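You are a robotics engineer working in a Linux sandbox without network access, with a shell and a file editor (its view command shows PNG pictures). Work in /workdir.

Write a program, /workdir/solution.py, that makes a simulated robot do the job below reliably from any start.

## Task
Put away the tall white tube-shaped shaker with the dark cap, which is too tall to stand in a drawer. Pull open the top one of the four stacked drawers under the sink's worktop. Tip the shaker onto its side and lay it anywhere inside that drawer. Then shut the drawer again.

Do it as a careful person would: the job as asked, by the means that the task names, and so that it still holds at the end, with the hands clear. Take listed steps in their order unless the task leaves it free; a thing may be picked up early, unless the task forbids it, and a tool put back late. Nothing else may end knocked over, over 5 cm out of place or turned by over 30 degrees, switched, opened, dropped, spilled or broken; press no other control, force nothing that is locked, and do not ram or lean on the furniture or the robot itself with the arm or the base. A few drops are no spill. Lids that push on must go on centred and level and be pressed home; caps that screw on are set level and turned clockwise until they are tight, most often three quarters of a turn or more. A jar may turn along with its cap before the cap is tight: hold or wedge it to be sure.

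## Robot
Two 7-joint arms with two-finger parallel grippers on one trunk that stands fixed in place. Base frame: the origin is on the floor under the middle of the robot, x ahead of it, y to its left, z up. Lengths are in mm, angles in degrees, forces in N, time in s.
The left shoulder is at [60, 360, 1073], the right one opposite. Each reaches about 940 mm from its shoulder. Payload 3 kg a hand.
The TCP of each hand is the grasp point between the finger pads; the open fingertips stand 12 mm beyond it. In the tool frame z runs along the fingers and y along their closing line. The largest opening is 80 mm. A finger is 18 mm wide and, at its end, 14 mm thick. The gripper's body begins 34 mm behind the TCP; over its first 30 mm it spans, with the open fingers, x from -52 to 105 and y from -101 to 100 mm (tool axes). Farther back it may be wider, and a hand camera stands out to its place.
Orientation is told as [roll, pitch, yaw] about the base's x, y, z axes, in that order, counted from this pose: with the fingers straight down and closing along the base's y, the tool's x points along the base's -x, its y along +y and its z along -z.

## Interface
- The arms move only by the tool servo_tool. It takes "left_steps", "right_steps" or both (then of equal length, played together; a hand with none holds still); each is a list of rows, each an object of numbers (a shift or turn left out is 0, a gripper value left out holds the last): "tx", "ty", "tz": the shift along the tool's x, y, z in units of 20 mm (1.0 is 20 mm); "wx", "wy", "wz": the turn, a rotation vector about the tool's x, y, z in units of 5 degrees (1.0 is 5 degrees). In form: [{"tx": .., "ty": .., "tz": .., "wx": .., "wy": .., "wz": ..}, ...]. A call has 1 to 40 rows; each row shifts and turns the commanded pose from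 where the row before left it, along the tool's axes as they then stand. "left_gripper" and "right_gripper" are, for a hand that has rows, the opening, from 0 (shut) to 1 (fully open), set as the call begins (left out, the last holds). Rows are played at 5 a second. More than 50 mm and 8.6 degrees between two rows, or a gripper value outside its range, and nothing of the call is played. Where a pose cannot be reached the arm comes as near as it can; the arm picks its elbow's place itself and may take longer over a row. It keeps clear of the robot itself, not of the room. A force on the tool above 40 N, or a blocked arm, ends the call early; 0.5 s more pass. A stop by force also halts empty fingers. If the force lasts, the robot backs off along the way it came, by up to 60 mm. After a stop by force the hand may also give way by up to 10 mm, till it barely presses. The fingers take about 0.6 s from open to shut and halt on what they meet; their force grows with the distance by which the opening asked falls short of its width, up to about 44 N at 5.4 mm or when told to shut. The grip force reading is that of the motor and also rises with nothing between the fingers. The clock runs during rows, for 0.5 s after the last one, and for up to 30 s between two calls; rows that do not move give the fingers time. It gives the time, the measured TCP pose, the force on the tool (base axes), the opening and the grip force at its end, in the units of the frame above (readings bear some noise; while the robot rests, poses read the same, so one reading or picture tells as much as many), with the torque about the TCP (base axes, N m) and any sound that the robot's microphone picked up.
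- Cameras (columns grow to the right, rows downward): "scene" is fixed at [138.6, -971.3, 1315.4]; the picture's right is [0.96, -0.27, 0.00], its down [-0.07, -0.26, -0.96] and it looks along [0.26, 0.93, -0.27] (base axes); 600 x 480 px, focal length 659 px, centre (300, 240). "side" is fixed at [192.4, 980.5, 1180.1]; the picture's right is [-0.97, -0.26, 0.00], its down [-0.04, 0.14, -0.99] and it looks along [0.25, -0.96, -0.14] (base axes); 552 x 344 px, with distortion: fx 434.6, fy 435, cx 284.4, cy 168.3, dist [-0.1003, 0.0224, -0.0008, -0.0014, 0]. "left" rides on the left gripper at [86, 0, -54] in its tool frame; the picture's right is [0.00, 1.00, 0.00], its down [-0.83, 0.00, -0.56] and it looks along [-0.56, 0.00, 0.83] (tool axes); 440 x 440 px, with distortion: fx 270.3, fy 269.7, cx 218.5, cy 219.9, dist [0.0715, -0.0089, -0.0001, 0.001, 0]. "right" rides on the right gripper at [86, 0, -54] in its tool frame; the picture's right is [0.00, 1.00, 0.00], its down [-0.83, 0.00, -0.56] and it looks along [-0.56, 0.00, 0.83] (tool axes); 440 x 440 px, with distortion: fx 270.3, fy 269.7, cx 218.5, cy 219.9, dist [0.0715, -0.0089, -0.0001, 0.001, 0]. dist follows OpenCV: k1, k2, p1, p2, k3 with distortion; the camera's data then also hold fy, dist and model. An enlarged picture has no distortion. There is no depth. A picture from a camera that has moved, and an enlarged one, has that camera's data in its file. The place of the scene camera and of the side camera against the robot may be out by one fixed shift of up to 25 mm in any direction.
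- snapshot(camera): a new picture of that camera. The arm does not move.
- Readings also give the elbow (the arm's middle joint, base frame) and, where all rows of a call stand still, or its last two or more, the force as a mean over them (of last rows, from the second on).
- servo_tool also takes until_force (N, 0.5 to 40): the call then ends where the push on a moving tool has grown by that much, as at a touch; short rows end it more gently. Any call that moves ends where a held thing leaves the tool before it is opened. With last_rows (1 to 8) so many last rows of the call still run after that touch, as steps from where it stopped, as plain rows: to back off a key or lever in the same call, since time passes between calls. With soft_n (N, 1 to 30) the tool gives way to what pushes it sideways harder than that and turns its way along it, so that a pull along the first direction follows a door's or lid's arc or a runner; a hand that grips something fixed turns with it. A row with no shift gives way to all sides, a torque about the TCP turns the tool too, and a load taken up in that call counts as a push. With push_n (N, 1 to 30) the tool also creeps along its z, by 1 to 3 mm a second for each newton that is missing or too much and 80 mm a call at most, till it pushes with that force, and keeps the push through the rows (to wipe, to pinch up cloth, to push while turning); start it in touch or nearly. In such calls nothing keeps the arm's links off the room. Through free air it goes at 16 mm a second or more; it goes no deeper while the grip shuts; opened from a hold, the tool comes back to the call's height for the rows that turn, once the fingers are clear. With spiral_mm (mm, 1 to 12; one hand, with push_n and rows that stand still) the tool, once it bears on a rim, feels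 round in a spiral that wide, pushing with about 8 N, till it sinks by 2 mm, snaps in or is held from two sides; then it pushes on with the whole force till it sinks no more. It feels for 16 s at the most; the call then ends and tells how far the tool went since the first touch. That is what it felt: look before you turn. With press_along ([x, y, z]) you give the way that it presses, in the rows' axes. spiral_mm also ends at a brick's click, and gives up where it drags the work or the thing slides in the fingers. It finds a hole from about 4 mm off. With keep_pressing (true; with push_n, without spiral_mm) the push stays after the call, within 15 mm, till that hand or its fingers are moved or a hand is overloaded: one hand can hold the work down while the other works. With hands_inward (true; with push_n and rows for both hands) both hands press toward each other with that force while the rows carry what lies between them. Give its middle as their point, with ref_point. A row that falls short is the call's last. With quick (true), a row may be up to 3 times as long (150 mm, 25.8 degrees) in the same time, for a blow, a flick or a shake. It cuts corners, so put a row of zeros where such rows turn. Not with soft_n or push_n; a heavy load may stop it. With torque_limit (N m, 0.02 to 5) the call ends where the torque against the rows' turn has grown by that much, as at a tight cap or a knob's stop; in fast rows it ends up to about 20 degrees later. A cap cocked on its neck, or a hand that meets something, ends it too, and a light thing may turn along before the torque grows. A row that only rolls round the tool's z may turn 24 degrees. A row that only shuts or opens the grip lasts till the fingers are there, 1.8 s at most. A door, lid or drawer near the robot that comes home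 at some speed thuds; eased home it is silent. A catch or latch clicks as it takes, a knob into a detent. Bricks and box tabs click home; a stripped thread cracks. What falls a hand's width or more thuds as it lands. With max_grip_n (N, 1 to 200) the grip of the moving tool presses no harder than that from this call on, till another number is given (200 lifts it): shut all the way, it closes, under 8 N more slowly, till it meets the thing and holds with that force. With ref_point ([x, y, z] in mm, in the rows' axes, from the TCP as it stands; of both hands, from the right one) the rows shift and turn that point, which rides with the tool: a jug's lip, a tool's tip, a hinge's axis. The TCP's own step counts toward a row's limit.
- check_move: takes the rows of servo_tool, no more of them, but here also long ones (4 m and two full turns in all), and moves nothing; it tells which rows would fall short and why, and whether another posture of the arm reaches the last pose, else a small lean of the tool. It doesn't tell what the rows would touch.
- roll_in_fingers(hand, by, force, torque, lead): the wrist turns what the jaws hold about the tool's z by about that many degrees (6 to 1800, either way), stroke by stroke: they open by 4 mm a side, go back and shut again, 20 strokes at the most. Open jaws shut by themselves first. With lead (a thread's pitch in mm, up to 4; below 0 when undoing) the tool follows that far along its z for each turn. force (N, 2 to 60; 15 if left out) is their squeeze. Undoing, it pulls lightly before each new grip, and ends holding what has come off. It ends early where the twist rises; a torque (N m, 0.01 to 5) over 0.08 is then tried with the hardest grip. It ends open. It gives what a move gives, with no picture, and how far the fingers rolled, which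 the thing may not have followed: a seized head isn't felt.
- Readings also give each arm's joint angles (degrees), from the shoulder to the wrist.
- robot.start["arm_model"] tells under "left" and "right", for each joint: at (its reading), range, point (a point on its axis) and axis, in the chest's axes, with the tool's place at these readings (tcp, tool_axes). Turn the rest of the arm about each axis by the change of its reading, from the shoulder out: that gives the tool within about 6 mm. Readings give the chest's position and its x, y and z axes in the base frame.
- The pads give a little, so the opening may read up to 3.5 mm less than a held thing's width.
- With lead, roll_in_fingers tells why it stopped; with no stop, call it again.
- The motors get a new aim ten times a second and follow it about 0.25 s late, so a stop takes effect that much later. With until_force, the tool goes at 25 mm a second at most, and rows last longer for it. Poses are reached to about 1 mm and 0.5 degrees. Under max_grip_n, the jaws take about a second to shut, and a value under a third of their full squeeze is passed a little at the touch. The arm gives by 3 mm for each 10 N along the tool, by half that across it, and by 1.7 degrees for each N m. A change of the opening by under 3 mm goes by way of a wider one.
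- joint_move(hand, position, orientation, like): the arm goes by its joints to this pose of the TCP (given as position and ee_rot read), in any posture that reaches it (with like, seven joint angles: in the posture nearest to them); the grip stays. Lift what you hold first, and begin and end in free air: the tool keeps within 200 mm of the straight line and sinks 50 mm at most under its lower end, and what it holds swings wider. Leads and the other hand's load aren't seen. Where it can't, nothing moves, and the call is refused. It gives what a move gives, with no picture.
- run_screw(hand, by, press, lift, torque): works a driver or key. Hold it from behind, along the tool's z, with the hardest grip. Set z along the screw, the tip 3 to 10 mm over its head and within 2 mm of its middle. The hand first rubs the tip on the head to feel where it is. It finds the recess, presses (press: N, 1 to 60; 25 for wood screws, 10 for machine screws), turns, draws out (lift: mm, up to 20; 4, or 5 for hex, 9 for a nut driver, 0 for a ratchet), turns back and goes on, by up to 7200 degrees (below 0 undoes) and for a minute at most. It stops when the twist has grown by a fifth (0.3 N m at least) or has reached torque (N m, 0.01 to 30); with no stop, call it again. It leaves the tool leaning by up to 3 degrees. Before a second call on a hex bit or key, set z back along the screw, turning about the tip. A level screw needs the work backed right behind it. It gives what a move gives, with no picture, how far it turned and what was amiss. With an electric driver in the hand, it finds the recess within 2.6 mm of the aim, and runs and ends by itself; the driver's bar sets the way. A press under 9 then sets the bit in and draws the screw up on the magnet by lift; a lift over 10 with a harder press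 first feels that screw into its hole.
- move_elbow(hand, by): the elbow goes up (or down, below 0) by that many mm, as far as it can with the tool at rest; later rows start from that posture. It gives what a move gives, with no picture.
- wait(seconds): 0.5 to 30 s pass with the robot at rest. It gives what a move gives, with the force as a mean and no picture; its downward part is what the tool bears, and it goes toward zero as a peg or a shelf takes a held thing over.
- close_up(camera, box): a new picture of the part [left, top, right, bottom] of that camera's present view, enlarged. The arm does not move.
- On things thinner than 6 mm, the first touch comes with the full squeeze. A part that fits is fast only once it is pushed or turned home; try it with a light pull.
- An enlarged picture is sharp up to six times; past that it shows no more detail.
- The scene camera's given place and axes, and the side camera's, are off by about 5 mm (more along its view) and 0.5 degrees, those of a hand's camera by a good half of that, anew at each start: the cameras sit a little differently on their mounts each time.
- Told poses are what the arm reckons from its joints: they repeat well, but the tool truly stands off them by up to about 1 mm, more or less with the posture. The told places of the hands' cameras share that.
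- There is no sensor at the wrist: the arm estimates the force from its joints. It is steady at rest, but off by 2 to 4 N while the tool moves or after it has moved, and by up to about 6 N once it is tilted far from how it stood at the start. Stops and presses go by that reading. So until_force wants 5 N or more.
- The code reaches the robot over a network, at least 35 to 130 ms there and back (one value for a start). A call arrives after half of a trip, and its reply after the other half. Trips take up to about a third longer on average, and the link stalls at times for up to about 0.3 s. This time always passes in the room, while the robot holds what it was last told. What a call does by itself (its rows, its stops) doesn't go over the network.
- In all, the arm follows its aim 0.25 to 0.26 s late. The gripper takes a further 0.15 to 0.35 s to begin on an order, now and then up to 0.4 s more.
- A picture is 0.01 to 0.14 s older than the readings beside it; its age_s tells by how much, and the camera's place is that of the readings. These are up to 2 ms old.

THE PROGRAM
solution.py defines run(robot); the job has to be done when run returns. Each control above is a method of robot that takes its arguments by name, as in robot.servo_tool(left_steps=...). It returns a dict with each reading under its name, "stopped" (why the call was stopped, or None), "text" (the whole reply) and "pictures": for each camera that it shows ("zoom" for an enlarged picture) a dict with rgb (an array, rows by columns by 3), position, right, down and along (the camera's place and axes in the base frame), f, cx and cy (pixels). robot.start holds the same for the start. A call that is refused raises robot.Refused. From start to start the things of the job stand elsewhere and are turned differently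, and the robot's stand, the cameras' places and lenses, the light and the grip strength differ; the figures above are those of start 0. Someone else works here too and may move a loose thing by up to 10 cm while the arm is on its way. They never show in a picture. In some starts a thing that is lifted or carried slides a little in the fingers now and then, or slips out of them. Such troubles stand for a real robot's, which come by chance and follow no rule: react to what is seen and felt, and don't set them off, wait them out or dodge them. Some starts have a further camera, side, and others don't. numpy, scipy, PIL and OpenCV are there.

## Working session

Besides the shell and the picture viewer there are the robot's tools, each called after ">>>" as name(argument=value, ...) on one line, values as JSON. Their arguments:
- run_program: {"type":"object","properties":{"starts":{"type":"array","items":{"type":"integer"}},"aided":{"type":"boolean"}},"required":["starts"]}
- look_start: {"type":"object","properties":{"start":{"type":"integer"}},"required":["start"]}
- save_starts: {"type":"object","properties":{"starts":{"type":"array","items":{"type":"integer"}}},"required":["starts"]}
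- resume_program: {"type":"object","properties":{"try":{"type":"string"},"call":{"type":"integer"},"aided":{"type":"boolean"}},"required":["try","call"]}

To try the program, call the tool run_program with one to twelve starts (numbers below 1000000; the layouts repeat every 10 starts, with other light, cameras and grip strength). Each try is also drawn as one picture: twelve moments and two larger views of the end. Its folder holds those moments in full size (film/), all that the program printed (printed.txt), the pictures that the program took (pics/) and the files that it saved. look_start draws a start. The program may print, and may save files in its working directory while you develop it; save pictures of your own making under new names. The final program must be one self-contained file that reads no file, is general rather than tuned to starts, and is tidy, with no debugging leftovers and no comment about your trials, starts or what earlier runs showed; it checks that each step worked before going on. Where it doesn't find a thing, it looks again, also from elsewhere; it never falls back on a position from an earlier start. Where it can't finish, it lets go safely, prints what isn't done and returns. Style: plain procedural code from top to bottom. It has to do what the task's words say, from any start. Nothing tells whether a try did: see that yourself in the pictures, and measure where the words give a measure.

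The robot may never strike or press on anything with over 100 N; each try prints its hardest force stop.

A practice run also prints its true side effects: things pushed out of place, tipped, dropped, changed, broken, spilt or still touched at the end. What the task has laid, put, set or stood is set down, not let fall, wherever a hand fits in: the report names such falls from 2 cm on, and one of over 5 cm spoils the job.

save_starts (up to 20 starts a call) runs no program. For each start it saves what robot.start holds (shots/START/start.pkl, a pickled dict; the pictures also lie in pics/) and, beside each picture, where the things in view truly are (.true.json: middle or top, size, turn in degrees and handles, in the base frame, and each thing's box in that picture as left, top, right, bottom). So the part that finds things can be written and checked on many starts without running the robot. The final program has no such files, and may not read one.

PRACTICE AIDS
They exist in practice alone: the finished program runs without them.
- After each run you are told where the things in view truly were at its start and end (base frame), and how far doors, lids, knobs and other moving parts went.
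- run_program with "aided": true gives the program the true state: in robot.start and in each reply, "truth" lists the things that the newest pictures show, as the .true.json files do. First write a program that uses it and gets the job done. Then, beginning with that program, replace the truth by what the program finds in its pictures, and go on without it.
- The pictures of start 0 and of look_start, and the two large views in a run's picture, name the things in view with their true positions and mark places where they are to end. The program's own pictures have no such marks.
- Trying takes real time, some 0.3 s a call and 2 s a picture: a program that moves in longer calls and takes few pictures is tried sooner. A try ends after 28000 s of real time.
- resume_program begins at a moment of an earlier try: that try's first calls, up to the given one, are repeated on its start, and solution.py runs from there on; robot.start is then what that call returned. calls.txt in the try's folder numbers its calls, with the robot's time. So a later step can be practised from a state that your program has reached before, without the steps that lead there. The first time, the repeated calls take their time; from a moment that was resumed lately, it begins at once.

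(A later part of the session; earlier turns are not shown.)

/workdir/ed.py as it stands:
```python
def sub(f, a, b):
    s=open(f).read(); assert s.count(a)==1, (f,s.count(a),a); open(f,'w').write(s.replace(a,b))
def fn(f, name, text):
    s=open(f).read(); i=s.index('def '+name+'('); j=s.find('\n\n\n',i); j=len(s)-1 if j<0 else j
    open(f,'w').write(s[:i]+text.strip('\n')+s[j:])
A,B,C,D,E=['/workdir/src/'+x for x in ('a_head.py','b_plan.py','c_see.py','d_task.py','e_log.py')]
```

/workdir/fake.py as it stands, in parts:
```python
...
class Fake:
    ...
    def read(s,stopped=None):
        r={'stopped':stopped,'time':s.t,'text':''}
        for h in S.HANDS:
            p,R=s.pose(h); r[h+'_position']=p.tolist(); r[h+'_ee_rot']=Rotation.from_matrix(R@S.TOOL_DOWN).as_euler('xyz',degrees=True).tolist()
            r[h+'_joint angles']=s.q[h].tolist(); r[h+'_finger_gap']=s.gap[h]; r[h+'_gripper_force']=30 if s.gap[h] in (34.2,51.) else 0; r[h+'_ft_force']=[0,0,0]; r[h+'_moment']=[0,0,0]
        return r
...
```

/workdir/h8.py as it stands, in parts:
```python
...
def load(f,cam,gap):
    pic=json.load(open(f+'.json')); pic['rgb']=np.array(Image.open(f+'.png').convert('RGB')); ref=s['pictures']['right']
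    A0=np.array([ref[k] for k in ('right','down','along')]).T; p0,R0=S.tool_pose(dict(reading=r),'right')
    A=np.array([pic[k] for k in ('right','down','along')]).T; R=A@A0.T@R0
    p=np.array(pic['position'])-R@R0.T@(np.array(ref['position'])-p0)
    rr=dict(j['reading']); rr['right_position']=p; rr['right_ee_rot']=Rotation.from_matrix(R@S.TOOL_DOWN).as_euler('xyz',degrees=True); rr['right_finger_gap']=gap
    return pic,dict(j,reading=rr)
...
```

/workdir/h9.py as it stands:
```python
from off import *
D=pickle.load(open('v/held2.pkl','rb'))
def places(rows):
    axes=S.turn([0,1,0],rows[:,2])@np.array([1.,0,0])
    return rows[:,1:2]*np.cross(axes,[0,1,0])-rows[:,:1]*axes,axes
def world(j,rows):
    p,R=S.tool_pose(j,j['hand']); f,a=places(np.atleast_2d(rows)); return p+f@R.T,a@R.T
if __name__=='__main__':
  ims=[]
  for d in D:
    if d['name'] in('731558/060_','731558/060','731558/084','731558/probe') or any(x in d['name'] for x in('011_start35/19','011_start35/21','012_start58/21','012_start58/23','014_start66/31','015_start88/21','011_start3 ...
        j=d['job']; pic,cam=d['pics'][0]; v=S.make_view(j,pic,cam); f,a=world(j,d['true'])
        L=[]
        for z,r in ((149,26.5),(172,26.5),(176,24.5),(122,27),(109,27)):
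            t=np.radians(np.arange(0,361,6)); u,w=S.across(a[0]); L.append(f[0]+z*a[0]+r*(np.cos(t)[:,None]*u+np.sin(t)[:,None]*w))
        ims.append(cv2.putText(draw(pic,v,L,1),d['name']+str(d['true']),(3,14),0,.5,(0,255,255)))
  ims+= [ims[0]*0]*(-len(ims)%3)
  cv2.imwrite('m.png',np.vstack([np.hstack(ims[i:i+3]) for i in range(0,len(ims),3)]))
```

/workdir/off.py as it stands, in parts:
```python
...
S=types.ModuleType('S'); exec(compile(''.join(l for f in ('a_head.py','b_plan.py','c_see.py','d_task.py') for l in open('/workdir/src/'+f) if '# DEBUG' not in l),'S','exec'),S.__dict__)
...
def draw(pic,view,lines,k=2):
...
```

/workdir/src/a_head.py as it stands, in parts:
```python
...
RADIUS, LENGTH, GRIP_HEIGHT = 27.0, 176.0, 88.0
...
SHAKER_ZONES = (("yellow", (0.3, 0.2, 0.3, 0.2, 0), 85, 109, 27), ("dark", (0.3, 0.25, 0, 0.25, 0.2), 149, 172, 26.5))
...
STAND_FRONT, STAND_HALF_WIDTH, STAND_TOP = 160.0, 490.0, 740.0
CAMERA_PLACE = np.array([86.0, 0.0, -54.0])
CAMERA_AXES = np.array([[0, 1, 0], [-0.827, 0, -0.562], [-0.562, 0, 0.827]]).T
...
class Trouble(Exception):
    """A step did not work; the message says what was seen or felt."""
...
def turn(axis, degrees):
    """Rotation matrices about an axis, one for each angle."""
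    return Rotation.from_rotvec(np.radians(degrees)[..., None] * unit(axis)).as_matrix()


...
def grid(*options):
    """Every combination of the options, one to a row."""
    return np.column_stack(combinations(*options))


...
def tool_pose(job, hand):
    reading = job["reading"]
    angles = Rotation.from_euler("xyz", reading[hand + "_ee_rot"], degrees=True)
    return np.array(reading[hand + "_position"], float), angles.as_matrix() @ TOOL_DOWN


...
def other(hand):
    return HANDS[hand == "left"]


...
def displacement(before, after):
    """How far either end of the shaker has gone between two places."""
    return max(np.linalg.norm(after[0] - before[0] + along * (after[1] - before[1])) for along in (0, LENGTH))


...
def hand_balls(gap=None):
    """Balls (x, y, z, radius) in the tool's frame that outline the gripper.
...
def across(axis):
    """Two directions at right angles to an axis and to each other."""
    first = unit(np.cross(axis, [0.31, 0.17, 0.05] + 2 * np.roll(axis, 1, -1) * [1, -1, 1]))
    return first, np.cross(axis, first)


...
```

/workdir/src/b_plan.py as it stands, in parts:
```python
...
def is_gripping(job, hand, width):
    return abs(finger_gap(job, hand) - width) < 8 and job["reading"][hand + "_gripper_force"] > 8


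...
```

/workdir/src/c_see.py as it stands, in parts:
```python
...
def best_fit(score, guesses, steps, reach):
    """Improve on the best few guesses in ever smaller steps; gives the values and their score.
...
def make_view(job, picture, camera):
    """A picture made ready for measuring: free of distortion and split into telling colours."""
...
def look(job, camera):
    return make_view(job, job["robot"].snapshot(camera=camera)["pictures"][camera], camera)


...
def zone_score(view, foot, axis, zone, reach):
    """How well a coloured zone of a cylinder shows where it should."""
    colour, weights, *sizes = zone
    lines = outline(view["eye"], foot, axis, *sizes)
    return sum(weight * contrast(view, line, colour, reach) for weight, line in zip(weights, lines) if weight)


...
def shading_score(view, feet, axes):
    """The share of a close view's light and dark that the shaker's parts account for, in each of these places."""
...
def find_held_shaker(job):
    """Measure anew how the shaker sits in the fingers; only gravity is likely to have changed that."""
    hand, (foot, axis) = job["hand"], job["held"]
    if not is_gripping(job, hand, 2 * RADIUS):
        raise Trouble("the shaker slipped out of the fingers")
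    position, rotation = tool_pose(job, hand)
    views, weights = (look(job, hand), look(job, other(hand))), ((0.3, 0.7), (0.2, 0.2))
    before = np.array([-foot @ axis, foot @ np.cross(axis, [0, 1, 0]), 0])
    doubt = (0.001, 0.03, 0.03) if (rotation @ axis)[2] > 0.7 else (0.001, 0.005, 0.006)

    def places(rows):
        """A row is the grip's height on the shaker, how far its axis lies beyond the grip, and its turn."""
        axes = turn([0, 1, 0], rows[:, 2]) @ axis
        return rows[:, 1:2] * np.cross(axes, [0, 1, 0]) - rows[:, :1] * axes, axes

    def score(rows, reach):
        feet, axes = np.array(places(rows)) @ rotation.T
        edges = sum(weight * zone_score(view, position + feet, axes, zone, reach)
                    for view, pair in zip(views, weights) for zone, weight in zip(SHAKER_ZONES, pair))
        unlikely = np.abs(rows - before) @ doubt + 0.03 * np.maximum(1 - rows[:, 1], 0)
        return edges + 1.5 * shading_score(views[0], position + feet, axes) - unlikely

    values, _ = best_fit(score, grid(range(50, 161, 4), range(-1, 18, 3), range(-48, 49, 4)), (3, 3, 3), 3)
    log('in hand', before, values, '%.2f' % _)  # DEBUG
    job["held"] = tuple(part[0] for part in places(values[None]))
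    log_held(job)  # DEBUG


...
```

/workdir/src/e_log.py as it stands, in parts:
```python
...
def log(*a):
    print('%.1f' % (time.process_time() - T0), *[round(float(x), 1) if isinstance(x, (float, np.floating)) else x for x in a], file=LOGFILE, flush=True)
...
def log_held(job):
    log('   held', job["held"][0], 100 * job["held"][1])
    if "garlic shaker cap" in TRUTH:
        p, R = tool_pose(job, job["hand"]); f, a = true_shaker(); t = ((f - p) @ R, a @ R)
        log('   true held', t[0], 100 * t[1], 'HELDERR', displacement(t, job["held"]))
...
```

```bash
cd /workdir && cat > h12.py <<'E'
from h9 import *
V=pickle.load(open('v/vol.pkl','rb'))
def par(h):
    f,a=h; return np.array([-f@a,f@np.cross(a,[0,1,0]),np.degrees(np.arctan2(-a[2],a[0]))])
def disp(a,b):
    A,B=places(np.array([a])),places(np.array([b])); return S.displacement((A[0][0],A[1][0]),(B[0][0],B[1][0]))
def run(W,prior,show=False):
    E=[];last=None
    for v in V:
        run_=v['name'].split('/')[0]
        before=last[1] if last and last[0]==run_ and v['up']<0.7 and abs(last[2][2]-v['true'][2])<12 else par(v['prev'])
        if abs(before[2]-v['true'][2])>12: before=v['true']*[1,0,1]+[0,2,0]
        s=sum(w*v['c'][k] for k,w in W.items() if k in v['c'])-prior(v['rows'],before,v['up']>0.7)
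        e=v['rows'][s.argmax()].astype(float); last=(run_,e,v['true'])
        E.append([*(e-v['true']),disp(e,v['true'])])
        if show and E[-1][3]>7: print('   ',v['name'],v['true'],e-v['true'],'%.1f'%E[-1][3])
    E=np.array(E); return 'mean %s sd %s  d>7: %d d>10: %d max %.1f rms %.2f'%(E.mean(0),E.std(0),(E[:,3]>7).sum(),(E[:,3]>10).sum(),E[:,3].max(),np.sqrt((E[:,3]**2).mean()))
W0=dict(y0=.3,low=.21,side=.35,top=.14,y1=.2,d1=.2,shade=1.5)
def p0(r,b,up): return np.abs(r-b)@((.001,.03,.03) if up else (.001,.005,.006))+.03*np.maximum(1-r[:,1],0)
def mk(c=3,k=.03,dead=2,tl=.006,quad=0):
    def p(r,b,up):
        return np.abs(r-b)@(.001,0,.03 if up else tl)+k*np.maximum(np.abs(r[:,1]-c)-dead,0)+quad*(r[:,1]-c)**2
    return p
if __name__=='__main__':
    print('now',run(W0,p0,True))
    W1={**W0,'top':0,'lid':.14}; W2={**W0,'top':0,'lid2':.14}; W3={**W0,'top':0}
    for n,W in (('top',W0),('lid',W1),('lid2',W2),('none',W3)):
        print(n,'old prior',run(W,p0))
        for c,k,dead,quad in ((3,.03,2,0),(3,.06,2,0),(3,.03,0,0),(3,0,0,.003),(3,0,0,.006),(3,0,0,.012)):
            print(n,c,k,dead,quad,run(W,mk(c,k,dead,quad=quad)))
E
python3 h12.py
```

```text
    011_start32/19_left [89.2  3.8  0.3] [ 2.  -2.8 -3. ] 7.8
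    011_start33/19_left [89.6  4.7 -0. ] [ 2.  -2.7 -3. ] 7.7
    011_start34/23_left [92.5  3.5 -0.2] [-2.  -2.5 -3. ] 7.5
    011_start35/17_left [116.3   2.5   0.6] [ 2.  -0.5 -3. ] 7.0
    011_start35/21_left [117.    2.7   0.9] [ 2.  -1.7 -3. ] 8.2
    011_start39/25_left [113.8   4.5   8.3] [ 4.  -2.5 -4.5] 12.3
    011_start39/27_left [117.3   5.7  16.2] [6.  2.3 4.5] 12.9
    012_start45/19_left [87.7  1.9 -0.2] [ 2.  -2.9 -3. ] 7.9
    012_start45/21_left [87.3  1.9 -0.7] [ 2.  -2.9 -3. ] 7.7
    012_start58/19_left [137.8   5.5   9.6] [-0.   1.5 -4.5] 9.3
    012_start58/23_left [137.5   5.1   9.8] [-0.   3.9 10.5] 29.1
    014_start66/29_right [112.1   2.7  29.9] [  6.   -5.7 -12. ] 30.3
    014_start66/31_right [111.9   4.   29.5] [  4.   -6.  -10.5] 27.2
    014_start66/33_right [112.7   3.2  29.8] [  4.   -4.2 -10.5] 25.5
    014_start70/27_left [86.5  4.7  0.8] [-2.  -4.7 -3. ] 9.4
    014_start74/26_left [111.7   3.4   0.9] [-0.  -1.4 -3. ] 7.2
    015_start80/23_left [88.8  2.5  0.2] [ 2.  -1.5 -4.5] 8.8
    015_start87/23_left [89.2  3.4 -0.6] [ 0.  -2.4 -3. ] 7.1
    017_start103/23_left [89.8  7.   1.1] [ 2. -2. -3.] 7.2
    018_start173/23_left [88.2  2.7  0.1] [-0.  -2.7 -3. ] 7.3
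    731558/077 [118.   3.  13.] [2. 6. 3.] 12.3
    731558/084 [118.   3.  13.] [6.  7.  4.5] 17.4
    731558/105 [118.   3.  13.] [6.  7.  4.5] 17.4
    731558/124 [118.   3.  13.] [6.  7.  4.5] 17.4
    731558/150 [118.   3.  13.] [6.  8.  4.5] 18.3
    731558/probe [118.6   3.4  13.2] [6.  6.6 4.5] 17.0
now mean [-0.1 -0.9 -1.4  5.9] sd [2.3 2.2 2.5 5. ]  d>7: 26 d>10: 12 max 30.3 rms 7.78
top old prior mean [-0.1 -0.9 -1.4  5.9] sd [2.3 2.2 2.5 5. ]  d>7: 26 d>10: 12 max 30.3 rms 7.78
top 3 0.03 2 0 mean [-0.6 -1.4 -1.8  5.4] sd [2.1 1.4 1.8 3.8]  d>7: 22 d>10: 6 max 30.3 rms 6.58
top 3 0.06 2 0 mean [-0.5 -1.1 -1.5  4.8] sd [2.  1.3 1.7 3.1]  d>7: 20 d>10: 5 max 21.3 rms 5.69
top 3 0.03 0 0 mean [-0.6 -1.1 -1.4  5.3] sd [2.3 1.5 2.2 4.3]  d>7: 22 d>10: 9 max 30.3 rms 6.88
top 3 0 0 0.003 mean [-0.5 -1.5 -1.9  5.6] sd [2.1 1.5 1.9 4. ]  d>7: 27 d>10: 8 max 30.3 rms 6.93
top 3 0 0 0.006 mean [-0.6 -1.2 -1.6  5.2] sd [2.1 1.4 1.8 3.3]  d>7: 21 d>10: 7 max 25.5 rms 6.20
top 3 0 0 0.012 mean [-0.5 -0.9 -1.4  4.7] sd [2.1 1.3 1.8 3.4]  d>7: 17 d>10: 9 max 21.3 rms 5.81
lid old prior mean [ 0.5 -0.7 -1.3  6. ] sd [2.2 2.3 2.5 4.9]  d>7: 27 d>10: 14 max 30.3 rms 7.71
lid 3 0.03 2 0 mean [ 0.1 -1.2 -1.6  5.7] sd [2.2 1.7 2.2 4.3]  d>7: 27 d>10: 10 max 30.3 rms 7.14
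lid 3 0.06 2 0 mean [-0.1 -1.  -1.6  5.4] sd [2.4 1.5 2.  3.7]  d>7: 25 d>10: 9 max 22.0 rms 6.52
lid 3 0.03 0 0 mean [ 0.2 -0.9 -1.6  5.4] sd [2.4 1.6 2.1 4.1]  d>7: 27 d>10: 11 max 30.3 rms 6.73
lid 3 0 0 0.003 mean [ 0.1 -1.1 -1.5  5.8] sd [2.2 1.9 2.3 4.6]  d>7: 29 d>10: 11 max 30.3 rms 7.41
lid 3 0 0 0.006 mean [-0.  -1.  -1.6  5.5] sd [2.4 1.5 2.  3.7]  d>7: 27 d>10: 10 max 24.0 rms 6.62
lid 3 0 0 0.012 mean [ 0.1 -0.7 -1.5  5. ] sd [2.3 1.3 2.  3.6]  d>7: 23 d>10: 10 max 21.3 rms 6.19
lid2 old prior mean [ 0.3 -0.9 -1.2  5.9] sd [2.  2.2 2.5 5. ]  d>7: 27 d>10: 14 max 30.3 rms 7.71
lid2 3 0.03 2 0 mean [ 0.  -1.2 -1.5  5.7] sd [2.1 1.8 2.2 4.3]  d>7: 26 d>10: 12 max 30.3 rms 7.16
lid2 3 0.06 2 0 mean [ 0.1 -1.1 -1.5  5.2] sd [2.  1.4 2.  3.6]  d>7: 24 d>10: 8 max 22.7 rms 6.37
lid2 3 0.03 0 0 mean [ 0.1 -0.9 -1.4  5.1] sd [1.9 1.6 2.1 4.1]  d>7: 19 d>10: 10 max 30.3 rms 6.56
lid2 3 0 0 0.003 mean [ 0.1 -1.2 -1.5  6. ] sd [2.1 2.  2.4 4.6]  d>7: 30 d>10: 14 max 30.3 rms 7.56
lid2 3 0 0 0.006 mean [ 0.  -1.  -1.5  5.2] sd [2.  1.4 2.  3.6]  d>7: 18 d>10: 10 max 22.7 rms 6.32
lid2 3 0 0 0.012 mean [ 0.1 -0.8 -1.5  4.9] sd [1.9 1.3 2.  3.7]  d>7: 18 d>10: 10 max 22.7 rms 6.16
none old prior mean [ 0.3 -1.  -1.4  6.1] sd [2.7 2.1 2.5 5.2]  d>7: 32 d>10: 12 max 34.1 rms 8.06
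none 3 0.03 2 0 mean [-0.3 -1.4 -1.8  5.8] sd [2.7 1.4 2.  4.1]  d>7: 32 d>10: 9 max 30.3 rms 7.12
none 3 0.06 2 0 mean [-0.3 -1.2 -1.7  5.4] sd [2.6 1.2 1.7 3.4]  d>7: 30 d>10: 7 max 21.3 rms 6.36
none 3 0.03 0 0 mean [-0.1 -1.1 -1.8  5.5] sd [2.5 1.3 1.9 4.1]  d>7: 29 d>10: 12 max 30.3 rms 6.81
none 3 0 0 0.003 mean [-0.3 -1.5 -1.9  5.9] sd [2.6 1.5 2.  4.4]  d>7: 31 d>10: 10 max 30.3 rms 7.36
none 3 0 0 0.006 mean [-0.3 -1.2 -1.8  5.6] sd [2.5 1.3 1.8 3.7]  d>7: 29 d>10: 9 max 25.5 rms 6.68
none 3 0 0 0.012 mean [-0.3 -0.9 -1.7  5.2] sd [2.5 1.3 1.9 3.7]  d>7: 26 d>10: 10 max 21.3 rms 6.40
```

```bash
cd /workdir && cat > h13.py <<'E'
from h12 import *
W2={**W0,'top':0,'lid2':.14}
for n,W in (('top',W0),('lid2',W2),('top sh1',{**W0,'shade':.8}),('top sh3',{**W0,'shade':3}),('top y',{**W0,'y0':.6}),('top v1',{**W0,'y1':.5,'d1':.5})):
    for c,k,dead,quad,tl in ((3.5,.06,0,0,.006),(3.5,.12,0,0,.006),(3.5,.12,1,0,.006),(3.5,1,0,0,.006),(3.5,0,0,.02,.006),(3.5,0,0,.04,.006),(4,0,0,.02,.006),(3.5,0,0,.02,.015),(3.5,0,0,.02,.003)):
        print(n,c,k,dead,quad,tl,run(W,mk(c,k,dead,tl,quad)))
print(run(W0,mk(3.5,0,0,.006,.02),True))
E
python3 h13.py
```

```text
top 3.5 0.06 0 0 0.006 mean [-0.3 -0.2 -0.9  4.7] sd [2.5 1.5 2.5 4.3]  d>7: 15 d>10: 9 max 38.4 rms 6.31
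top 3.5 0.12 0 0 0.006 mean [-0.2  0.4 -0.5  4.5] sd [2.4 1.4 2.6 4.3]  d>7: 17 d>10: 9 max 38.4 rms 6.24
top 3.5 0.12 1 0 0.006 mean [-0.3  0.1 -0.7  4.6] sd [2.4 1.4 2.6 4.3]  d>7: 16 d>10: 9 max 38.4 rms 6.28
top 3.5 1 0 0 0.006 mean [-0.2  0.4 -0.6  4.7] sd [2.5 1.4 2.7 4.6]  d>7: 19 d>10: 11 max 38.4 rms 6.56
top 3.5 0 0 0.02 0.006 mean [-0.4 -0.2 -1.   4.4] sd [2.  1.4 2.  3.2]  d>7: 14 d>10: 7 max 20.4 rms 5.49
top 3.5 0 0 0.04 0.006 mean [-0.2  0.2 -0.6  4.5] sd [2.4 1.4 2.6 4.3]  d>7: 17 d>10: 9 max 38.4 rms 6.27
top 4 0 0 0.02 0.006 mean [-0.3  0.3 -0.6  4.7] sd [2.4 1.5 2.7 4.5]  d>7: 17 d>10: 9 max 43.0 rms 6.47
top 3.5 0 0 0.02 0.015 mean [-0.4 -0.3 -1.   4.3] sd [2.  1.4 1.9 3.2]  d>7: 13 d>10: 8 max 19.8 rms 5.36
top 3.5 0 0 0.02 0.003 mean [-0.5 -0.2 -0.9  4.6] sd [2.2 1.4 2.6 4.2]  d>7: 15 d>10: 8 max 38.4 rms 6.29
lid2 3.5 0.06 0 0 0.006 mean [ 0.2  0.1 -1.1  4.5] sd [2.1 1.5 2.1 3.8]  d>7: 15 d>10: 10 max 22.7 rms 5.90
lid2 3.5 0.12 0 0 0.006 mean [ 0.1  0.4 -0.6  4.5] sd [2.3 1.4 2.7 4.7]  d>7: 14 d>10: 10 max 38.4 rms 6.48
lid2 3.5 0.12 1 0 0.006 mean [ 0.3  0.2 -1.   4.5] sd [2.1 1.5 2.2 3.8]  d>7: 15 d>10: 10 max 22.7 rms 5.90
lid2 3.5 1 0 0 0.006 mean [ 0.1  0.4 -0.7  4.6] sd [2.3 1.5 2.7 4.8]  d>7: 16 d>10: 12 max 38.4 rms 6.62
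lid2 3.5 0 0 0.02 0.006 mean [ 0.3  0.  -1.1  4.6] sd [2.1 1.5 2.1 3.8]  d>7: 18 d>10: 10 max 22.7 rms 5.95
lid2 3.5 0 0 0.04 0.006 mean [ 0.1  0.3 -0.8  4.5] sd [2.3 1.4 2.7 4.7]  d>7: 15 d>10: 10 max 38.4 rms 6.51
lid2 4 0 0 0.02 0.006 mean [ 0.4  0.4 -0.9  4.4] sd [2.1 1.4 2.1 3.5]  d>7: 14 d>10: 8 max 22.7 rms 5.59
lid2 3.5 0 0 0.02 0.015 mean [ 0.3  0.  -1.1  4.4] sd [2.1 1.5 2.  3.5]  d>7: 17 d>10: 11 max 19.1 rms 5.64
lid2 3.5 0 0 0.02 0.003 mean [ 0.3 -0.  -1.2  4.7] sd [2.1 1.5 2.2 3.9]  d>7: 19 d>10: 10 max 22.7 rms 6.08
top sh1 3.5 0.06 0 0 0.006 mean [-0.6 -0.2 -0.9  4.4] sd [1.9 1.5 2.1 3.3]  d>7: 18 d>10: 9 max 18.2 rms 5.49
top sh1 3.5 0.12 0 0 0.006 mean [-0.4  0.4 -0.7  4.4] sd [2.2 1.4 2.2 3.6]  d>7: 21 d>10: 12 max 18.2 rms 5.72
top sh1 3.5 0.12 1 0 0.006 mean [-0.5  0.1 -0.8  4.3] sd [1.9 1.5 2.1 3.4]  d>7: 19 d>10: 9 max 18.2 rms 5.47
top sh1 3.5 1 0 0 0.006 mean [-0.4  0.4 -0.7  4.5] sd [2.2 1.5 2.2 3.6]  d>7: 22 d>10: 12 max 18.2 rms 5.78
top sh1 3.5 0 0 0.02 0.006 mean [-0.6 -0.1 -0.9  4.4] sd [1.9 1.5 2.1 3.3]  d>7: 18 d>10: 9 max 18.6 rms 5.52
top sh1 3.5 0 0 0.04 0.006 mean [-0.5  0.2 -0.7  4.4] sd [1.9 1.5 2.2 3.5]  d>7: 20 d>10: 10 max 18.2 rms 5.60
top sh1 4 0 0 0.02 0.006 mean [-0.4  0.3 -0.7  4.5] sd [2.  1.5 2.2 3.5]  d>7: 21 d>10: 10 max 19.0 rms 5.72
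top sh1 3.5 0 0 0.02 0.015 mean [-0.6 -0.1 -0.9  4.4] sd [2.  1.4 2.  3.7]  d>7: 18 d>10: 8 max 26.5 rms 5.79
top sh1 3.5 0 0 0.02 0.003 mean [-0.7 -0.1 -0.7  4.6] sd [2.1 1.5 2.7 4.3]  d>7: 18 d>10: 9 max 38.4 rms 6.32
top sh3 3.5 0.06 0 0 0.006 mean [-0.  -0.4 -1.3  5. ] sd [2.5 1.6 2.2 4.4]  d>7: 18 d>10: 9 max 30.3 rms 6.66
top sh3 3.5 0.12 0 0 0.006 mean [-0.1  0.3 -0.6  4.6] sd [2.5 1.4 2.6 4.4]  d>7: 16 d>10: 9 max 38.4 rms 6.35
top sh3 3.5 0.12 1 0 0.006 mean [-0.1 -0.  -0.9  4.8] sd [2.6 1.4 2.6 4.4]  d>7: 19 d>10: 9 max 38.4 rms 6.56
top sh3 3.5 1 0 0 0.006 mean [-0.   0.3 -0.7  4.8] sd [2.5 1.4 2.7 4.6]  d>7: 18 d>10: 11 max 38.4 rms 6.63
top sh3 3.5 0 0 0.02 0.006 mean [-0.1 -0.2 -1.2  4.7] sd [2.4 1.4 1.9 3.5]  d>7: 18 d>10: 9 max 20.4 rms 5.83
top sh3 3.5 0 0 0.04 0.006 mean [-0.2  0.1 -0.7  4.7] sd [2.6 1.4 2.7 4.6]  d>7: 19 d>10: 10 max 38.4 rms 6.61
top sh3 4 0 0 0.02 0.006 mean [-0.   0.2 -0.7  4.9] sd [2.8 1.6 2.6 4.6]  d>7: 18 d>10: 10 max 43.0 rms 6.70
top sh3 3.5 0 0 0.02 0.015 mean [-0.1 -0.3 -1.2  4.5] sd [2.4 1.4 1.9 3.5]  d>7: 16 d>10: 10 max 20.4 rms 5.72
top sh3 3.5 0 0 0.02 0.003 mean [-0.3 -0.3 -1.   4.9] sd [2.5 1.4 2.6 4.4]  d>7: 18 d>10: 8 max 38.4 rms 6.54
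top y 3.5 0.06 0 0 0.006 mean [-0.2 -1.  -1.3  4.9] sd [2.4 1.3 1.8 2.9]  d>7: 16 d>10: 7 max 19.8 rms 5.69
top y 3.5 0.12 0 0 0.006 mean [-0.1 -0.1 -0.5  4.5] sd [2.7 1.5 2.5 4.1]  d>7: 15 d>10: 8 max 38.4 rms 6.11
top y 3.5 0.12 1 0 0.006 mean [-0.  -0.4 -1.   4.6] sd [2.5 1.4 1.9 3.1]  d>7: 15 d>10: 8 max 19.8 rms 5.54
top y 3.5 1 0 0 0.006 mean [ 0.2  0.3 -0.3  4.5] sd [2.7 1.4 2.6 4.2]  d>7: 16 d>10: 9 max 38.4 rms 6.16
top y 3.5 0 0 0.02 0.006 mean [-0.1 -0.7 -1.2  4.7] sd [2.4 1.4 1.9 3.1]  d>7: 15 d>10: 7 max 20.4 rms 5.68
top y 3.5 0 0 0.04 0.006 mean [-0.1 -0.2 -0.6  4.6] sd [2.7 1.4 2.5 4. ]  d>7: 16 d>10: 8 max 38.4 rms 6.13
top y 4 0 0 0.02 0.006 mean [-0.  -0.3 -0.8  4.7] sd [2.7 1.4 2.5 4.1]  d>7: 14 d>10: 7 max 43.0 rms 6.27
top y 3.5 0 0 0.02 0.015 mean [-0.1 -0.6 -1.2  4.6] sd [2.4 1.4 1.7 2.9]  d>7: 14 d>10: 6 max 19.8 rms 5.40
top y 3.5 0 0 0.02 0.003 mean [-0.1 -0.7 -1.2  4.7] sd [2.4 1.4 1.9 3.1]  d>7: 14 d>10: 7 max 20.4 rms 5.65
top v1 3.5 0.06 0 0 0.006 mean [-0.1 -0.1 -1.   4.4] sd [2.3 1.5 2.  3.1]  d>7: 16 d>10: 8 max 18.2 rms 5.40
top v1 3.5 0.12 0 0 0.006 mean [ 0.1  0.4 -0.8  4.5] sd [2.3 1.4 2.2 3.7]  d>7: 18 d>10: 11 max 20.2 rms 5.81
top v1 3.5 0.12 1 0 0.006 mean [-0.   0.1 -0.8  4.4] sd [2.3 1.4 2.  3.1]  d>7: 17 d>10: 8 max 18.2 rms 5.38
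top v1 3.5 1 0 0 0.006 mean [ 0.2  0.4 -0.9  4.7] sd [2.3 1.4 2.2 3.9]  d>7: 19 d>10: 13 max 20.2 rms 6.08
top v1 3.5 0 0 0.02 0.006 mean [-0.2 -0.1 -1.   4.4] sd [2.  1.4 2.  3.2]  d>7: 15 d>10: 7 max 20.4 rms 5.43
top v1 3.5 0 0 0.04 0.006 mean [ 0.   0.2 -0.8  4.4] sd [2.3 1.4 2.1 3.3]  d>7: 16 d>10: 9 max 18.2 rms 5.46
top v1 4 0 0 0.02 0.006 mean [ 0.   0.3 -0.8  4.5] sd [2.2 1.5 2.1 3.3]  d>7: 19 d>10: 10 max 18.2 rms 5.60
top v1 3.5 0 0 0.02 0.015 mean [-0.3 -0.2 -1.   4.3] sd [1.9 1.4 1.9 3.2]  d>7: 13 d>10: 7 max 20.4 rms 5.34
top v1 3.5 0 0 0.02 0.003 mean [-0.1 -0.1 -1.1  4.5] sd [2.  1.4 2.  3.4]  d>7: 17 d>10: 9 max 20.4 rms 5.64
    011_start31/21_left [121.5   0.9  -0.2] [2.  2.1 4.5] 11.9
    011_start33/21_left [91.3  6.9  2.5] [-0.  -2.9 -3. ] 7.6
    011_start33/23_left [91.  8.  1.] [-0.  -4.  -4.5] 11.1
    011_start35/17_left [116.3   2.5   0.6] [ 2.  -0.5 -3. ] 7.0
    011_start37/21_left [118.7   6.7   7.1] [-0.  -1.7 -3. ] 7.9
    011_start39/25_left [113.8   4.5   8.3] [ 4.  -1.5 -3. ] 8.6
    011_start39/27_left [117.3   5.7  16.2] [-2.  -2.7 -3. ] 9.0
    012_start40/21_left [88.4  2.9 -0.1] [ 4.   0.1 -6. ] 10.3
    012_start58/23_left [137.5   5.1   9.8] [-2.  -1.1 -6. ] 15.5
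    014_start66/29_right [112.1   2.7  29.9] [ 6.  -0.7 -9. ] 19.8
    014_start66/31_right [111.9   4.   29.5] [ 6.  -1.  -7.5] 17.3
    014_start66/33_right [112.7   3.2  29.8] [ 6.  -1.2 -9. ] 20.4
    014_start74/26_left [111.7   3.4   0.9] [-0.  -1.4 -3. ] 7.2
    017_start103/23_left [89.8  7.   1.1] [ 0. -3. -3.] 7.7
mean [-0.4 -0.2 -1.   4.4] sd [2.  1.4 2.  3.2]  d>7: 14 d>10: 7 max 20.4 rms 5.49
```

```bash
cd /workdir && cat ed.py; python3 - <<'E'
from ed import *
sub(C,'''    before = np.array([-foot @ axis, foot @ np.cross(axis, [0, 1, 0]), 0])
    doubt = (0.001, 0.03, 0.03) if (rotation @ axis)[2] > 0.7 else (0.001, 0.005, 0.006)
''','''    before = np.array([-foot @ axis, SEAT, 0])
    doubt = (0.001, 0, 0.03 if (rotation @ axis)[2] > 0.7 else 0.012)
''')
sub(C,'''+ 0.03 * np.maximum(1 - rows[:, 1], 0)''','''+ 0.02 * (rows[:, 1] - SEAT) ** 2''')
sub(C,'''grid(range(50, 161, 4), range(-1, 18, 3), range(-48, 49, 4))''','''grid(range(50, 161, 4), range(1, 8, 2), range(-48, 49, 3))''')
sub(A,'''CAMERA_PLACE = np''','''SEAT = 3.5  # how far beyond the TCP the pads hold a round thing's axis
CAMERA_PLACE = np''')
E
cat > h14.py <<'E'
from h12 import *
S.is_gripping=lambda *a: True
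E=[];last=None
for d in D:
    j=dict(d['job']); t=np.array(d['true']); run_=d['name'].split('/')[0]; p,R=S.tool_pose(j,j['hand']); up=(R@places(t[None])[1][0])[2]
    before=last[1] if last and last[0]==run_ and up<0.7 and abs(last[2][2]-t[2])<12 else par(j['held'])
    if abs(before[2]-t[2])>12: before=t*[1,0,1]+[0,2,0]
    f,a=places(before[None]); j['held']=(f[0],a[0])
    views={c:S.make_view(j,p,c) for p,c in d['pics']}
    if len(views)==1:
        blank=dict(list(views.values())[0]); blank['depth']=blank['depth']*0; views[S.other(j['hand'])]=blank
    S.look=lambda job,c: views[c]
    S.find_held_shaker(j); e=par(j['held']); last=(run_,e,t); E.append([*(e-t),disp(e,t)])
    if E[-1][3]>7: print(d['name'],t,e-t,'%.1f'%E[-1][3])
E=np.array(E); print('mean %s sd %s  d>7: %d d>10: %d max %.1f rms %.2f'%(E.mean(0),E.std(0),(E[:,3]>7).sum(),(E[:,3]>10).sum(),E[:,3].max(),np.sqrt((E[:,3]**2).mean())))
E
time python3 h14.py; sed -e 's#/workdir/src/#/workdir/old/src4/#' off.py > /dev/null
```

```text
def sub(f, a, b):
    s=open(f).read(); assert s.count(a)==1, (f,s.count(a),a); open(f,'w').write(s.replace(a,b))
def fn(f, name, text):
    s=open(f).read(); i=s.index('def '+name+'('); j=s.find('\n\n\n',i); j=len(s)-1 if j<0 else j
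    open(f,'w').write(s[:i]+text.strip('\n')+s[j:])
A,B,C,D,E=['/workdir/src/'+x for x in ('a_head.py','b_plan.py','c_see.py','d_task.py','e_log.py')]
011_start31/21_left [121.5   0.9  -0.2] [-0.2  3.1  6.7] 17.2
011_start33/21_left [91.3  6.9  2.5] [-0.7 -2.7 -2.7] 7.0
011_start33/23_left [91.  8.  1.] [-1.4 -3.6 -2.7] 7.9
011_start37/21_left [118.7   6.7   7.1] [ 0.7 -1.4 -3.2] 8.2
011_start39/27_left [117.3   5.7  16.2] [ 3.2 -2.  -2.5] 8.0
012_start47/19_left [87.9  1.7 -0.1] [-3.2  2.5  3.1] 8.0
014_start66/29_right [112.1   2.7  29.9] [-65.    1.    0.4] 65.0
014_start66/31_right [111.9   4.   29.5] [-62.8  -0.5   0.8] 62.8
014_start66/33_right [112.7   3.2  29.8] [-64.2   0.3   0.8] 64.2
014_start69/33_left [88.1  3.2 -0.1] [ 4.   0.1 -4.6] 8.4
014_start70/23_left [86.4  4.4  0.7] [ 2.9 -0.7 -4.4] 8.2
014_start70/27_left [86.5  4.7  0.8] [ 5.5 -2.1 -6.6] 13.7
014_start70/39_left [85.9  1.4  0.1] [ 5.2  0.3 -4.6] 9.0
015_start86/23_left [91.5 -1.3  0.1] [-1.6  4.3  2.3] 8.1
015_start88/21_right [116.7   5.2  14.9] [-2.8 -1.4 -3.6] 8.9
017_start103/23_left [89.8  7.   1.1] [ 1.9 -3.2 -3.7] 9.3
018_start118/21_right [117.9   3.6  14.7] [-2.1 -0.  -3.4] 7.3
018_start127/22_left [118.3   4.8  -0.2] [ 2.1 -1.3 -2.8] 7.5
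018_start127/24_left [119.9   4.3   0.2] [-0.  -0.8 -3.5] 8.1
731558/124 [118.   3.  13.] [-1.7  0.5 -3.8] 7.5
731558/150 [118.   3.  13.] [-2.   0.3 -5.6] 11.1
731558/probe [118.6   3.4  13.2] [-1.7 -0.  -3.4] 7.1
mean [-1.8 -0.1 -0.8  5.5] sd [9.6 1.3 1.8 9.2]  d>7: 22 d>10: 6 max 65.0 rms 10.70
real	1m29.771s
user	2m34.930s
sys	0m7.780s
```

```bash
cd /workdir && python3 - <<'E'
from h9 import *
ims=[]
for d in D:
    if any(x in d['name'] for x in('014_start66/29','011_start31/21','014_start70/27')):
      for n in (0,1):
        j=d['job']; pic,cam=d['pics'][n]; v=S.make_view(j,pic,cam); f,a=world(j,d['true'])
        L=[]
        for z,r in ((149,26.5),(172,26.5),(122,27),(109,27),(85,27)):
            t=np.radians(np.arange(0,361,6)); u,w=S.across(a[0]); L.append(f[0]+z*a[0]+r*(np.cos(t)[:,None]*u+np.sin(t)[:,None]*w))
        ims.append(cv2.putText(draw(pic,v,L,1),d['name']+str(d['true']),(3,14),0,.5,(0,255,255)))
cv2.imwrite('m.png',np.vstack([np.hstack(ims[i::2]) for i in (0,1)]))
E
```

```text
(no output)
```

View /workdir/m.png

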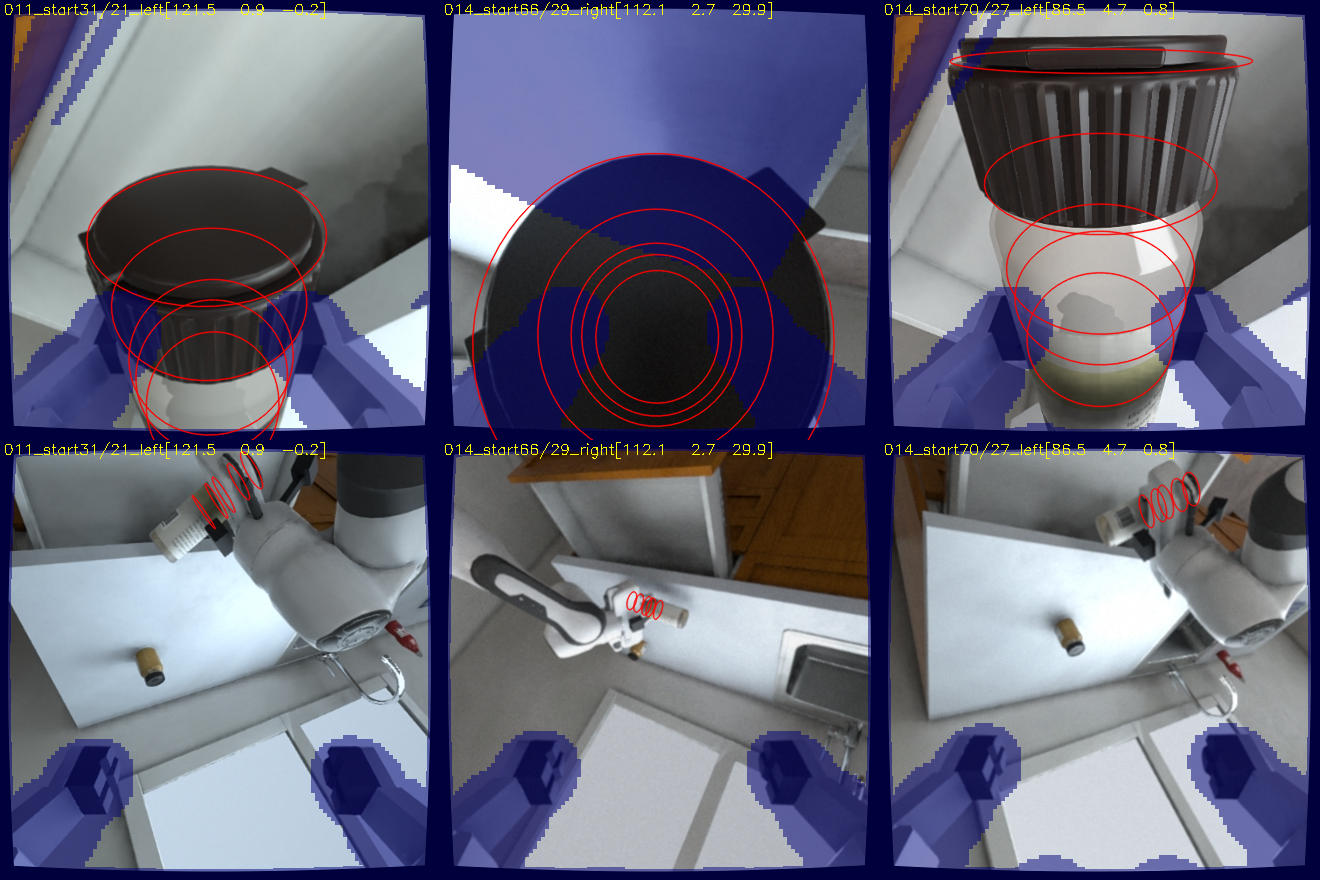

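```bash
cd /workdir && python3 - <<'E'
from ed import *
fn(C,'find_held_shaker','''
def find_held_shaker(job):
    """Measure anew how the shaker sits in the fingers; only gravity is likely to have changed that."""
    hand, (foot, axis) = job["hand"], job["held"]
    if not is_gripping(job, hand, 2 * RADIUS):
        raise Trouble("the shaker slipped out of the fingers")
    position, rotation = tool_pose(job, hand)
    views, weights = (look(job, hand), look(job, other(hand))), ((0.3, 0.7), (0.2, 0.2))
    before = np.array([-foot @ axis, SEAT, 0])
    doubt = (0.001, 0, 0.03 if (rotation @ axis)[2] > 0.7 else 0.012)

    def places(rows):
        """A row is the grip's height on the shaker, how far its axis lies beyond the grip, and its turn."""
        axes = turn([0, 1, 0], rows[:, 2]) @ axis
        return rows[:, 1:2] * np.cross(axes, [0, 1, 0]) - rows[:, :1] * axes, axes

    def score(rows, reach):
        feet, axes = places(rows)
        along = np.minimum(((CAMERA_PLACE - feet) * axes).sum(1, keepdims=True), LENGTH - RADIUS)
        in_camera = np.linalg.norm(feet + along * axes - CAMERA_PLACE, axis=1) < RADIUS + 5
        unlikely = np.abs(rows - before) @ doubt + 0.02 * (rows[:, 1] - SEAT) ** 2 + 2 * in_camera
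        feet, axes = position + feet @ rotation.T, axes @ rotation.T
        edges = sum(weight * zone_score(view, feet, axes, zone, reach)
                    for view, pair in zip(views, weights) for zone, weight in zip(SHAKER_ZONES, pair))
        return edges + 1.5 * shading_score(views[0], feet, axes) - unlikely

    values, _ = best_fit(score, grid(range(50, 161, 4), range(1, 8, 2), range(-48, 49, 3)), (3, 3, 3), 3)
    log('in hand', before, values, '%.2f' % _)  # DEBUG
    job["held"] = tuple(part[0] for part in places(values[None]))
    log_held(job)  # DEBUG
''')
E
time python3 h14.py
mkdir -p old/src4; python3 - <<'E'
import re
s=open('/workdir/off.py').read()
print(s[:420])
E
```

```text
011_start31/21_left [121.5   0.9  -0.2] [-0.2  3.1  6.7] 17.2
011_start33/21_left [91.3  6.9  2.5] [-0.7 -2.7 -2.7] 7.0
011_start33/23_left [91.  8.  1.] [-1.4 -3.6 -2.7] 7.9
011_start37/21_left [118.7   6.7   7.1] [ 0.7 -1.4 -3.2] 8.2
011_start39/27_left [117.3   5.7  16.2] [ 3.2 -2.  -2.5] 8.0
012_start47/19_left [87.9  1.7 -0.1] [-3.2  2.5  3.1] 8.0
014_start66/29_right [112.1   2.7  29.9] [ 5.5 -0.7 -8. ] 17.7
014_start66/31_right [111.9   4.   29.5] [-30.5  -0.2 -14.1] 37.9
014_start66/33_right [112.7   3.2  29.8] [-33.9   0.6 -12.2] 38.5
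014_start69/33_left [88.1  3.2 -0.1] [ 4.   0.1 -4.6] 8.4
014_start70/23_left [86.4  4.4  0.7] [ 2.9 -0.7 -4.4] 8.2
014_start70/27_left [86.5  4.7  0.8] [ 5.5 -2.1 -6.6] 13.7
014_start70/39_left [85.9  1.4  0.1] [ 5.2  0.3 -4.6] 9.0
015_start86/23_left [91.5 -1.3  0.1] [-1.6  4.3  2.3] 8.1
015_start88/21_right [116.7   5.2  14.9] [-2.8 -1.4 -3.6] 8.9
017_start103/23_left [89.8  7.   1.1] [ 1.9 -3.2 -3.7] 9.3
018_start118/21_right [117.9   3.6  14.7] [-2.1 -0.  -3.4] 7.3
018_start127/22_left [118.3   4.8  -0.2] [ 2.1 -1.3 -2.8] 7.5
018_start127/24_left [119.9   4.3   0.2] [-0.  -0.8 -3.5] 8.1
731558/124 [118.   3.  13.] [-1.7  0.5 -3.8] 7.5
731558/150 [118.   3.  13.] [-2.   0.3 -5.6] 11.1
731558/probe [118.6   3.4  13.2] [-1.7 -0.  -3.4] 7.1
mean [-0.8 -0.1 -1.1  4.8] sd [4.4 1.3 2.4 4.9]  d>7: 22 d>10: 6 max 38.5 rms 6.87
import types,pickle,glob,numpy as np,cv2,time,warnings,sys,os,copy
np.set_printoptions(precision=1,suppress=True,linewidth=200)
S=types.ModuleType('S'); exec(compile(''.join(l for f in ('a_head.py','b_plan.py','c_see.py','d_task.py') for l in open('/workdir/src/'+f) if '# DEBUG' not in l),'S','exec'),S.__dict__)
def true_unit(T):
    d=T['top sink unit drawer']; a=np.array(d['axis']); o=np.array(d['handles'][0])-a*d.
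real	1m30.059s
user	2m35.768s
sys	0m7.745s
```

```bash
cd /workdir && sed -e 's/^from h12 import \*/from h12 import *\nexec(compile(open("old\/final2.py").read(),"S","exec"),S.__dict__)/' h14.py > h15.py && python3 h15.py
```

```text
011_start31/21_left [121.5   0.9  -0.2] [-0.2  3.2  6.8] 17.7
011_start33/23_left [91.  8.  1.] [ 0.3 -4.1 -4.5] 11.2
011_start35/21_left [117.    2.7   0.9] [-0.6 -2.6 -3. ] 8.7
011_start39/27_left [117.3   5.7  16.2] [ 3.2 -2.  -2.6] 8.3
012_start58/21_left [137.9   5.5   9.5] [0.8 3.  9.5] 25.8
012_start58/23_left [137.5   5.1   9.8] [ 0.5  3.6 10.3] 28.4
014_start66/29_right [112.1   2.7  29.9] [-69.6  -0.9   1. ] 69.6
014_start66/31_right [111.9   4.   29.5] [-30.2  -0.2 -14.2] 37.8
014_start66/33_right [112.7   3.2  29.8] [-64.2  -1.3   0.1] 64.2
014_start68/45_right [86.2  3.  -0.2] [ 2.5 -3.2 -4. ] 9.7
014_start70/23_left [86.4  4.4  0.7] [ 5.2 -3.8 -7.7] 16.7
014_start70/27_left [86.5  4.7  0.8] [-2.4 -4.5 -1.8] 7.5
014_start72/24_left [87.7  3.8  0.1] [ 0.8 -2.4 -3.2] 7.4
015_start85/23_left [94.3  3.   0.1] [ 1.1 -2.  -3.4] 7.7
015_start86/21_left [91.1  0.8 -0.9] [-1.3  6.7  4.9] 14.5
015_start86/23_left [91.5 -1.3  0.1] [-0.5  7.4  4. ] 13.8
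018_start113/23_left [88.6  2.1 -0.2] [-0.1 -3.5 -2.3] 7.1
018_start127/22_left [118.3   4.8  -0.2] [ 2.7 -1.1 -3. ] 8.0
018_start127/24_left [119.9   4.3   0.2] [ 0.  -0.7 -3.5] 8.0
731558/070 [118.   3.  13.] [-1.3 -0.8 -4.3] 9.8
731558/150 [118.   3.  13.] [7.6 9.5 5.5] 22.3
731558/probe [118.6   3.4  13.2] [1.6 6.9 4.9] 17.1
mean [-1.7 -0.8 -1.1  6.5] sd [8.6 2.  2.5 8.9]  d>7: 22 d>10: 12 max 69.6 rms 11.08
```

```bash
cd /workdir && python3 - <<'E'
from h9 import *
B=S.hand_balls()
for lean in (-45,-30,-15,0,6,12,20,30,45):
    out=[]
    for h in (78,88,103,118):
        f,a=places(np.array([[h,2.,lean]])); f,a=f[0],a[0]
        r=B[:,:3]-f; al=r@a; rad=np.linalg.norm(r-al[:,None]*a,axis=1)
        d=np.hypot(np.maximum(rad-27,0),np.maximum(np.abs(al-88)-88,0))+np.minimum(np.maximum(rad-27,np.abs(al-88)-88),0)-B[:,3]
        out.append('%5.0f %s'%(d.min(),B[d.argmin()]))
    print(lean,*out)
E
grep -h "grasp" runs/0*/log.txt | awk '{print $5, $6}' | sort | uniq -c; grep -E "grasp|true move|TROUBLE|true held|max_grip" runs/014_start66/log.txt | cut -c1-200
```

```text
-45   -12 [-48. -12. -52.   5.]   -19 [-48. -12. -52.   5.]   -19 [-48. -12. -52.   5.]   -19 [-48. -12. -52.   5.]
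-30    -6 [-48. -12. -52.   5.]    -6 [-48. -12. -52.   5.]    -6 [-48. -12. -52.   5.]    -6 [-48. -12. -52.   5.]
-15     9 [-12.  -13.6 -45.    8. ]     9 [-12.  -13.6 -45.    8. ]     9 [-12.  -13.6 -45.    8. ]     9 [-12.  -13.6 -45.    8. ]
0    14 [-12.  -13.6 -45.    8. ]    14 [-12.  -13.6 -45.    8. ]    14 [-12.  -13.6 -45.    8. ]    14 [-12.  -13.6 -45.    8. ]
6    12 [ 12.  -13.6 -45.    8. ]    12 [ 12.  -13.6 -45.    8. ]    12 [ 12.  -13.6 -45.    8. ]    12 [ 12.  -13.6 -45.    8. ]
12     3 [ 93.   0. -68.  20.]     8 [ 93.   0. -68.  20.]    11 [ 12.  -13.6 -45.    8. ]    11 [ 12.  -13.6 -45.    8. ]
20    -5 [ 93.   0. -68.  20.]     4 [ 93.   0. -68.  20.]     7 [ 12.  -13.6 -45.    8. ]     7 [ 12.  -13.6 -45.    8. ]
30    -3 [ 93.   0. -68.  20.]     3 [ 12.  -13.6 -45.    8. ]     3 [ 12.  -13.6 -45.    8. ]     3 [ 12.  -13.6 -45.    8. ]
45    -6 [ 12.  -13.6 -45.    8. ]    -6 [ 12.  -13.6 -45.    8. ]    -6 [ 12.  -13.6 -45.    8. ]    -6 [ 12.  -13.6 -45.    8. ]
      1 0.0 78.0
     49 0.0 88.0
     20 1.0 0.0
      1 1.0 12.0
      1 1.0 6.0
      2 12.0 118.0
      1 30.0 118.0
      2 6.0 118.0
3.8    30.9 servo_tool right {'right_steps': 7, 'right_gripper': 0.0, 'soft_n': 6, 'max_grip_n': 24} [ 846.4 -129.1  796.5] gap 34.1 20.7 [-2.0, 0.6, -1.3] 
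8.3 grasp left 200.0 0.0 88.0 [ 0.4 -0.9  0. ] {'left': np.float64(16.19928793352419), 'right': np.float64(12.34149686741263)}
9.3    72.8 servo_tool left {'left_steps': 7, 'left_gripper': 0.0, 'max_grip_n': 200} [897.8  27.3 998. ] gap 52.4 21.0 [-0.3, 1.8, 0.5] 
9.3    true move garlic powder shaker [898.0, 24.0, 994.0] [899.0, 25.0, 1024.0] 0
10.1    true held [-87.2  -0.5   2.8] [100.  -0.   0.] HELDERR 3.2
11.6 TROUBLE the shaker slipped out of the fingers
11.9    true move garlic powder shaker [899.0, 25.0, 1024.0] [880.0, 10.0, 936.0] 90
17.9 grasp right 280.0 30.0 118.0 [ 0.3  0.4 -0.8] {'left': np.float64(16.18824001458453), 'right': np.float64(12.314983845314881)}
19.6    126.7 servo_tool right {'right_steps': 7, 'right_gripper': 0.0, 'max_grip_n': 200} [876.5 -17.5 939.2] gap 51.8 20.8 [-0.8, -2.4, -0.6] 
19.6    true move garlic powder shaker [880.0, 10.0, 936.0] [882.0, 10.0, 967.0] 90
20.3    true held [-95.8  -0.8  58.3] [ 86.7   0.8 -49.9] HELDERR 69.7
22.6    true move garlic powder shaker [882.0, 10.0, 967.0] [655.0, -112.0, 961.0] 91
23.4    true held [-95.4   1.1  58.6] [ 87.   -0.9 -49.2] HELDERR 37.8
25.5    true move garlic powder shaker [655.0, -112.0, 961.0] [675.0, -112.0, 955.0] 76
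26.2    true held [-96.2  -1.   58.8] [ 86.8   0.4 -49.7] HELDERR 40.1
26.3    true move garlic powder shaker [675.0, -112.0, 955.0] [676.0, -118.0, 786.0] 90
28.0    184.9 servo_tool right {'right_steps': 7, 'right_gripper': 0.0, 'soft_n': 6, 'max_grip_n': 24} [ 543.9 -129.1  796.5] gap 34.1 21.5 [-3.5, 2.9, 2.5] 
28.0    true move garlic powder shaker [676.0, -118.0, 786.0] [976.0, -118.0, 786.0] 90
```

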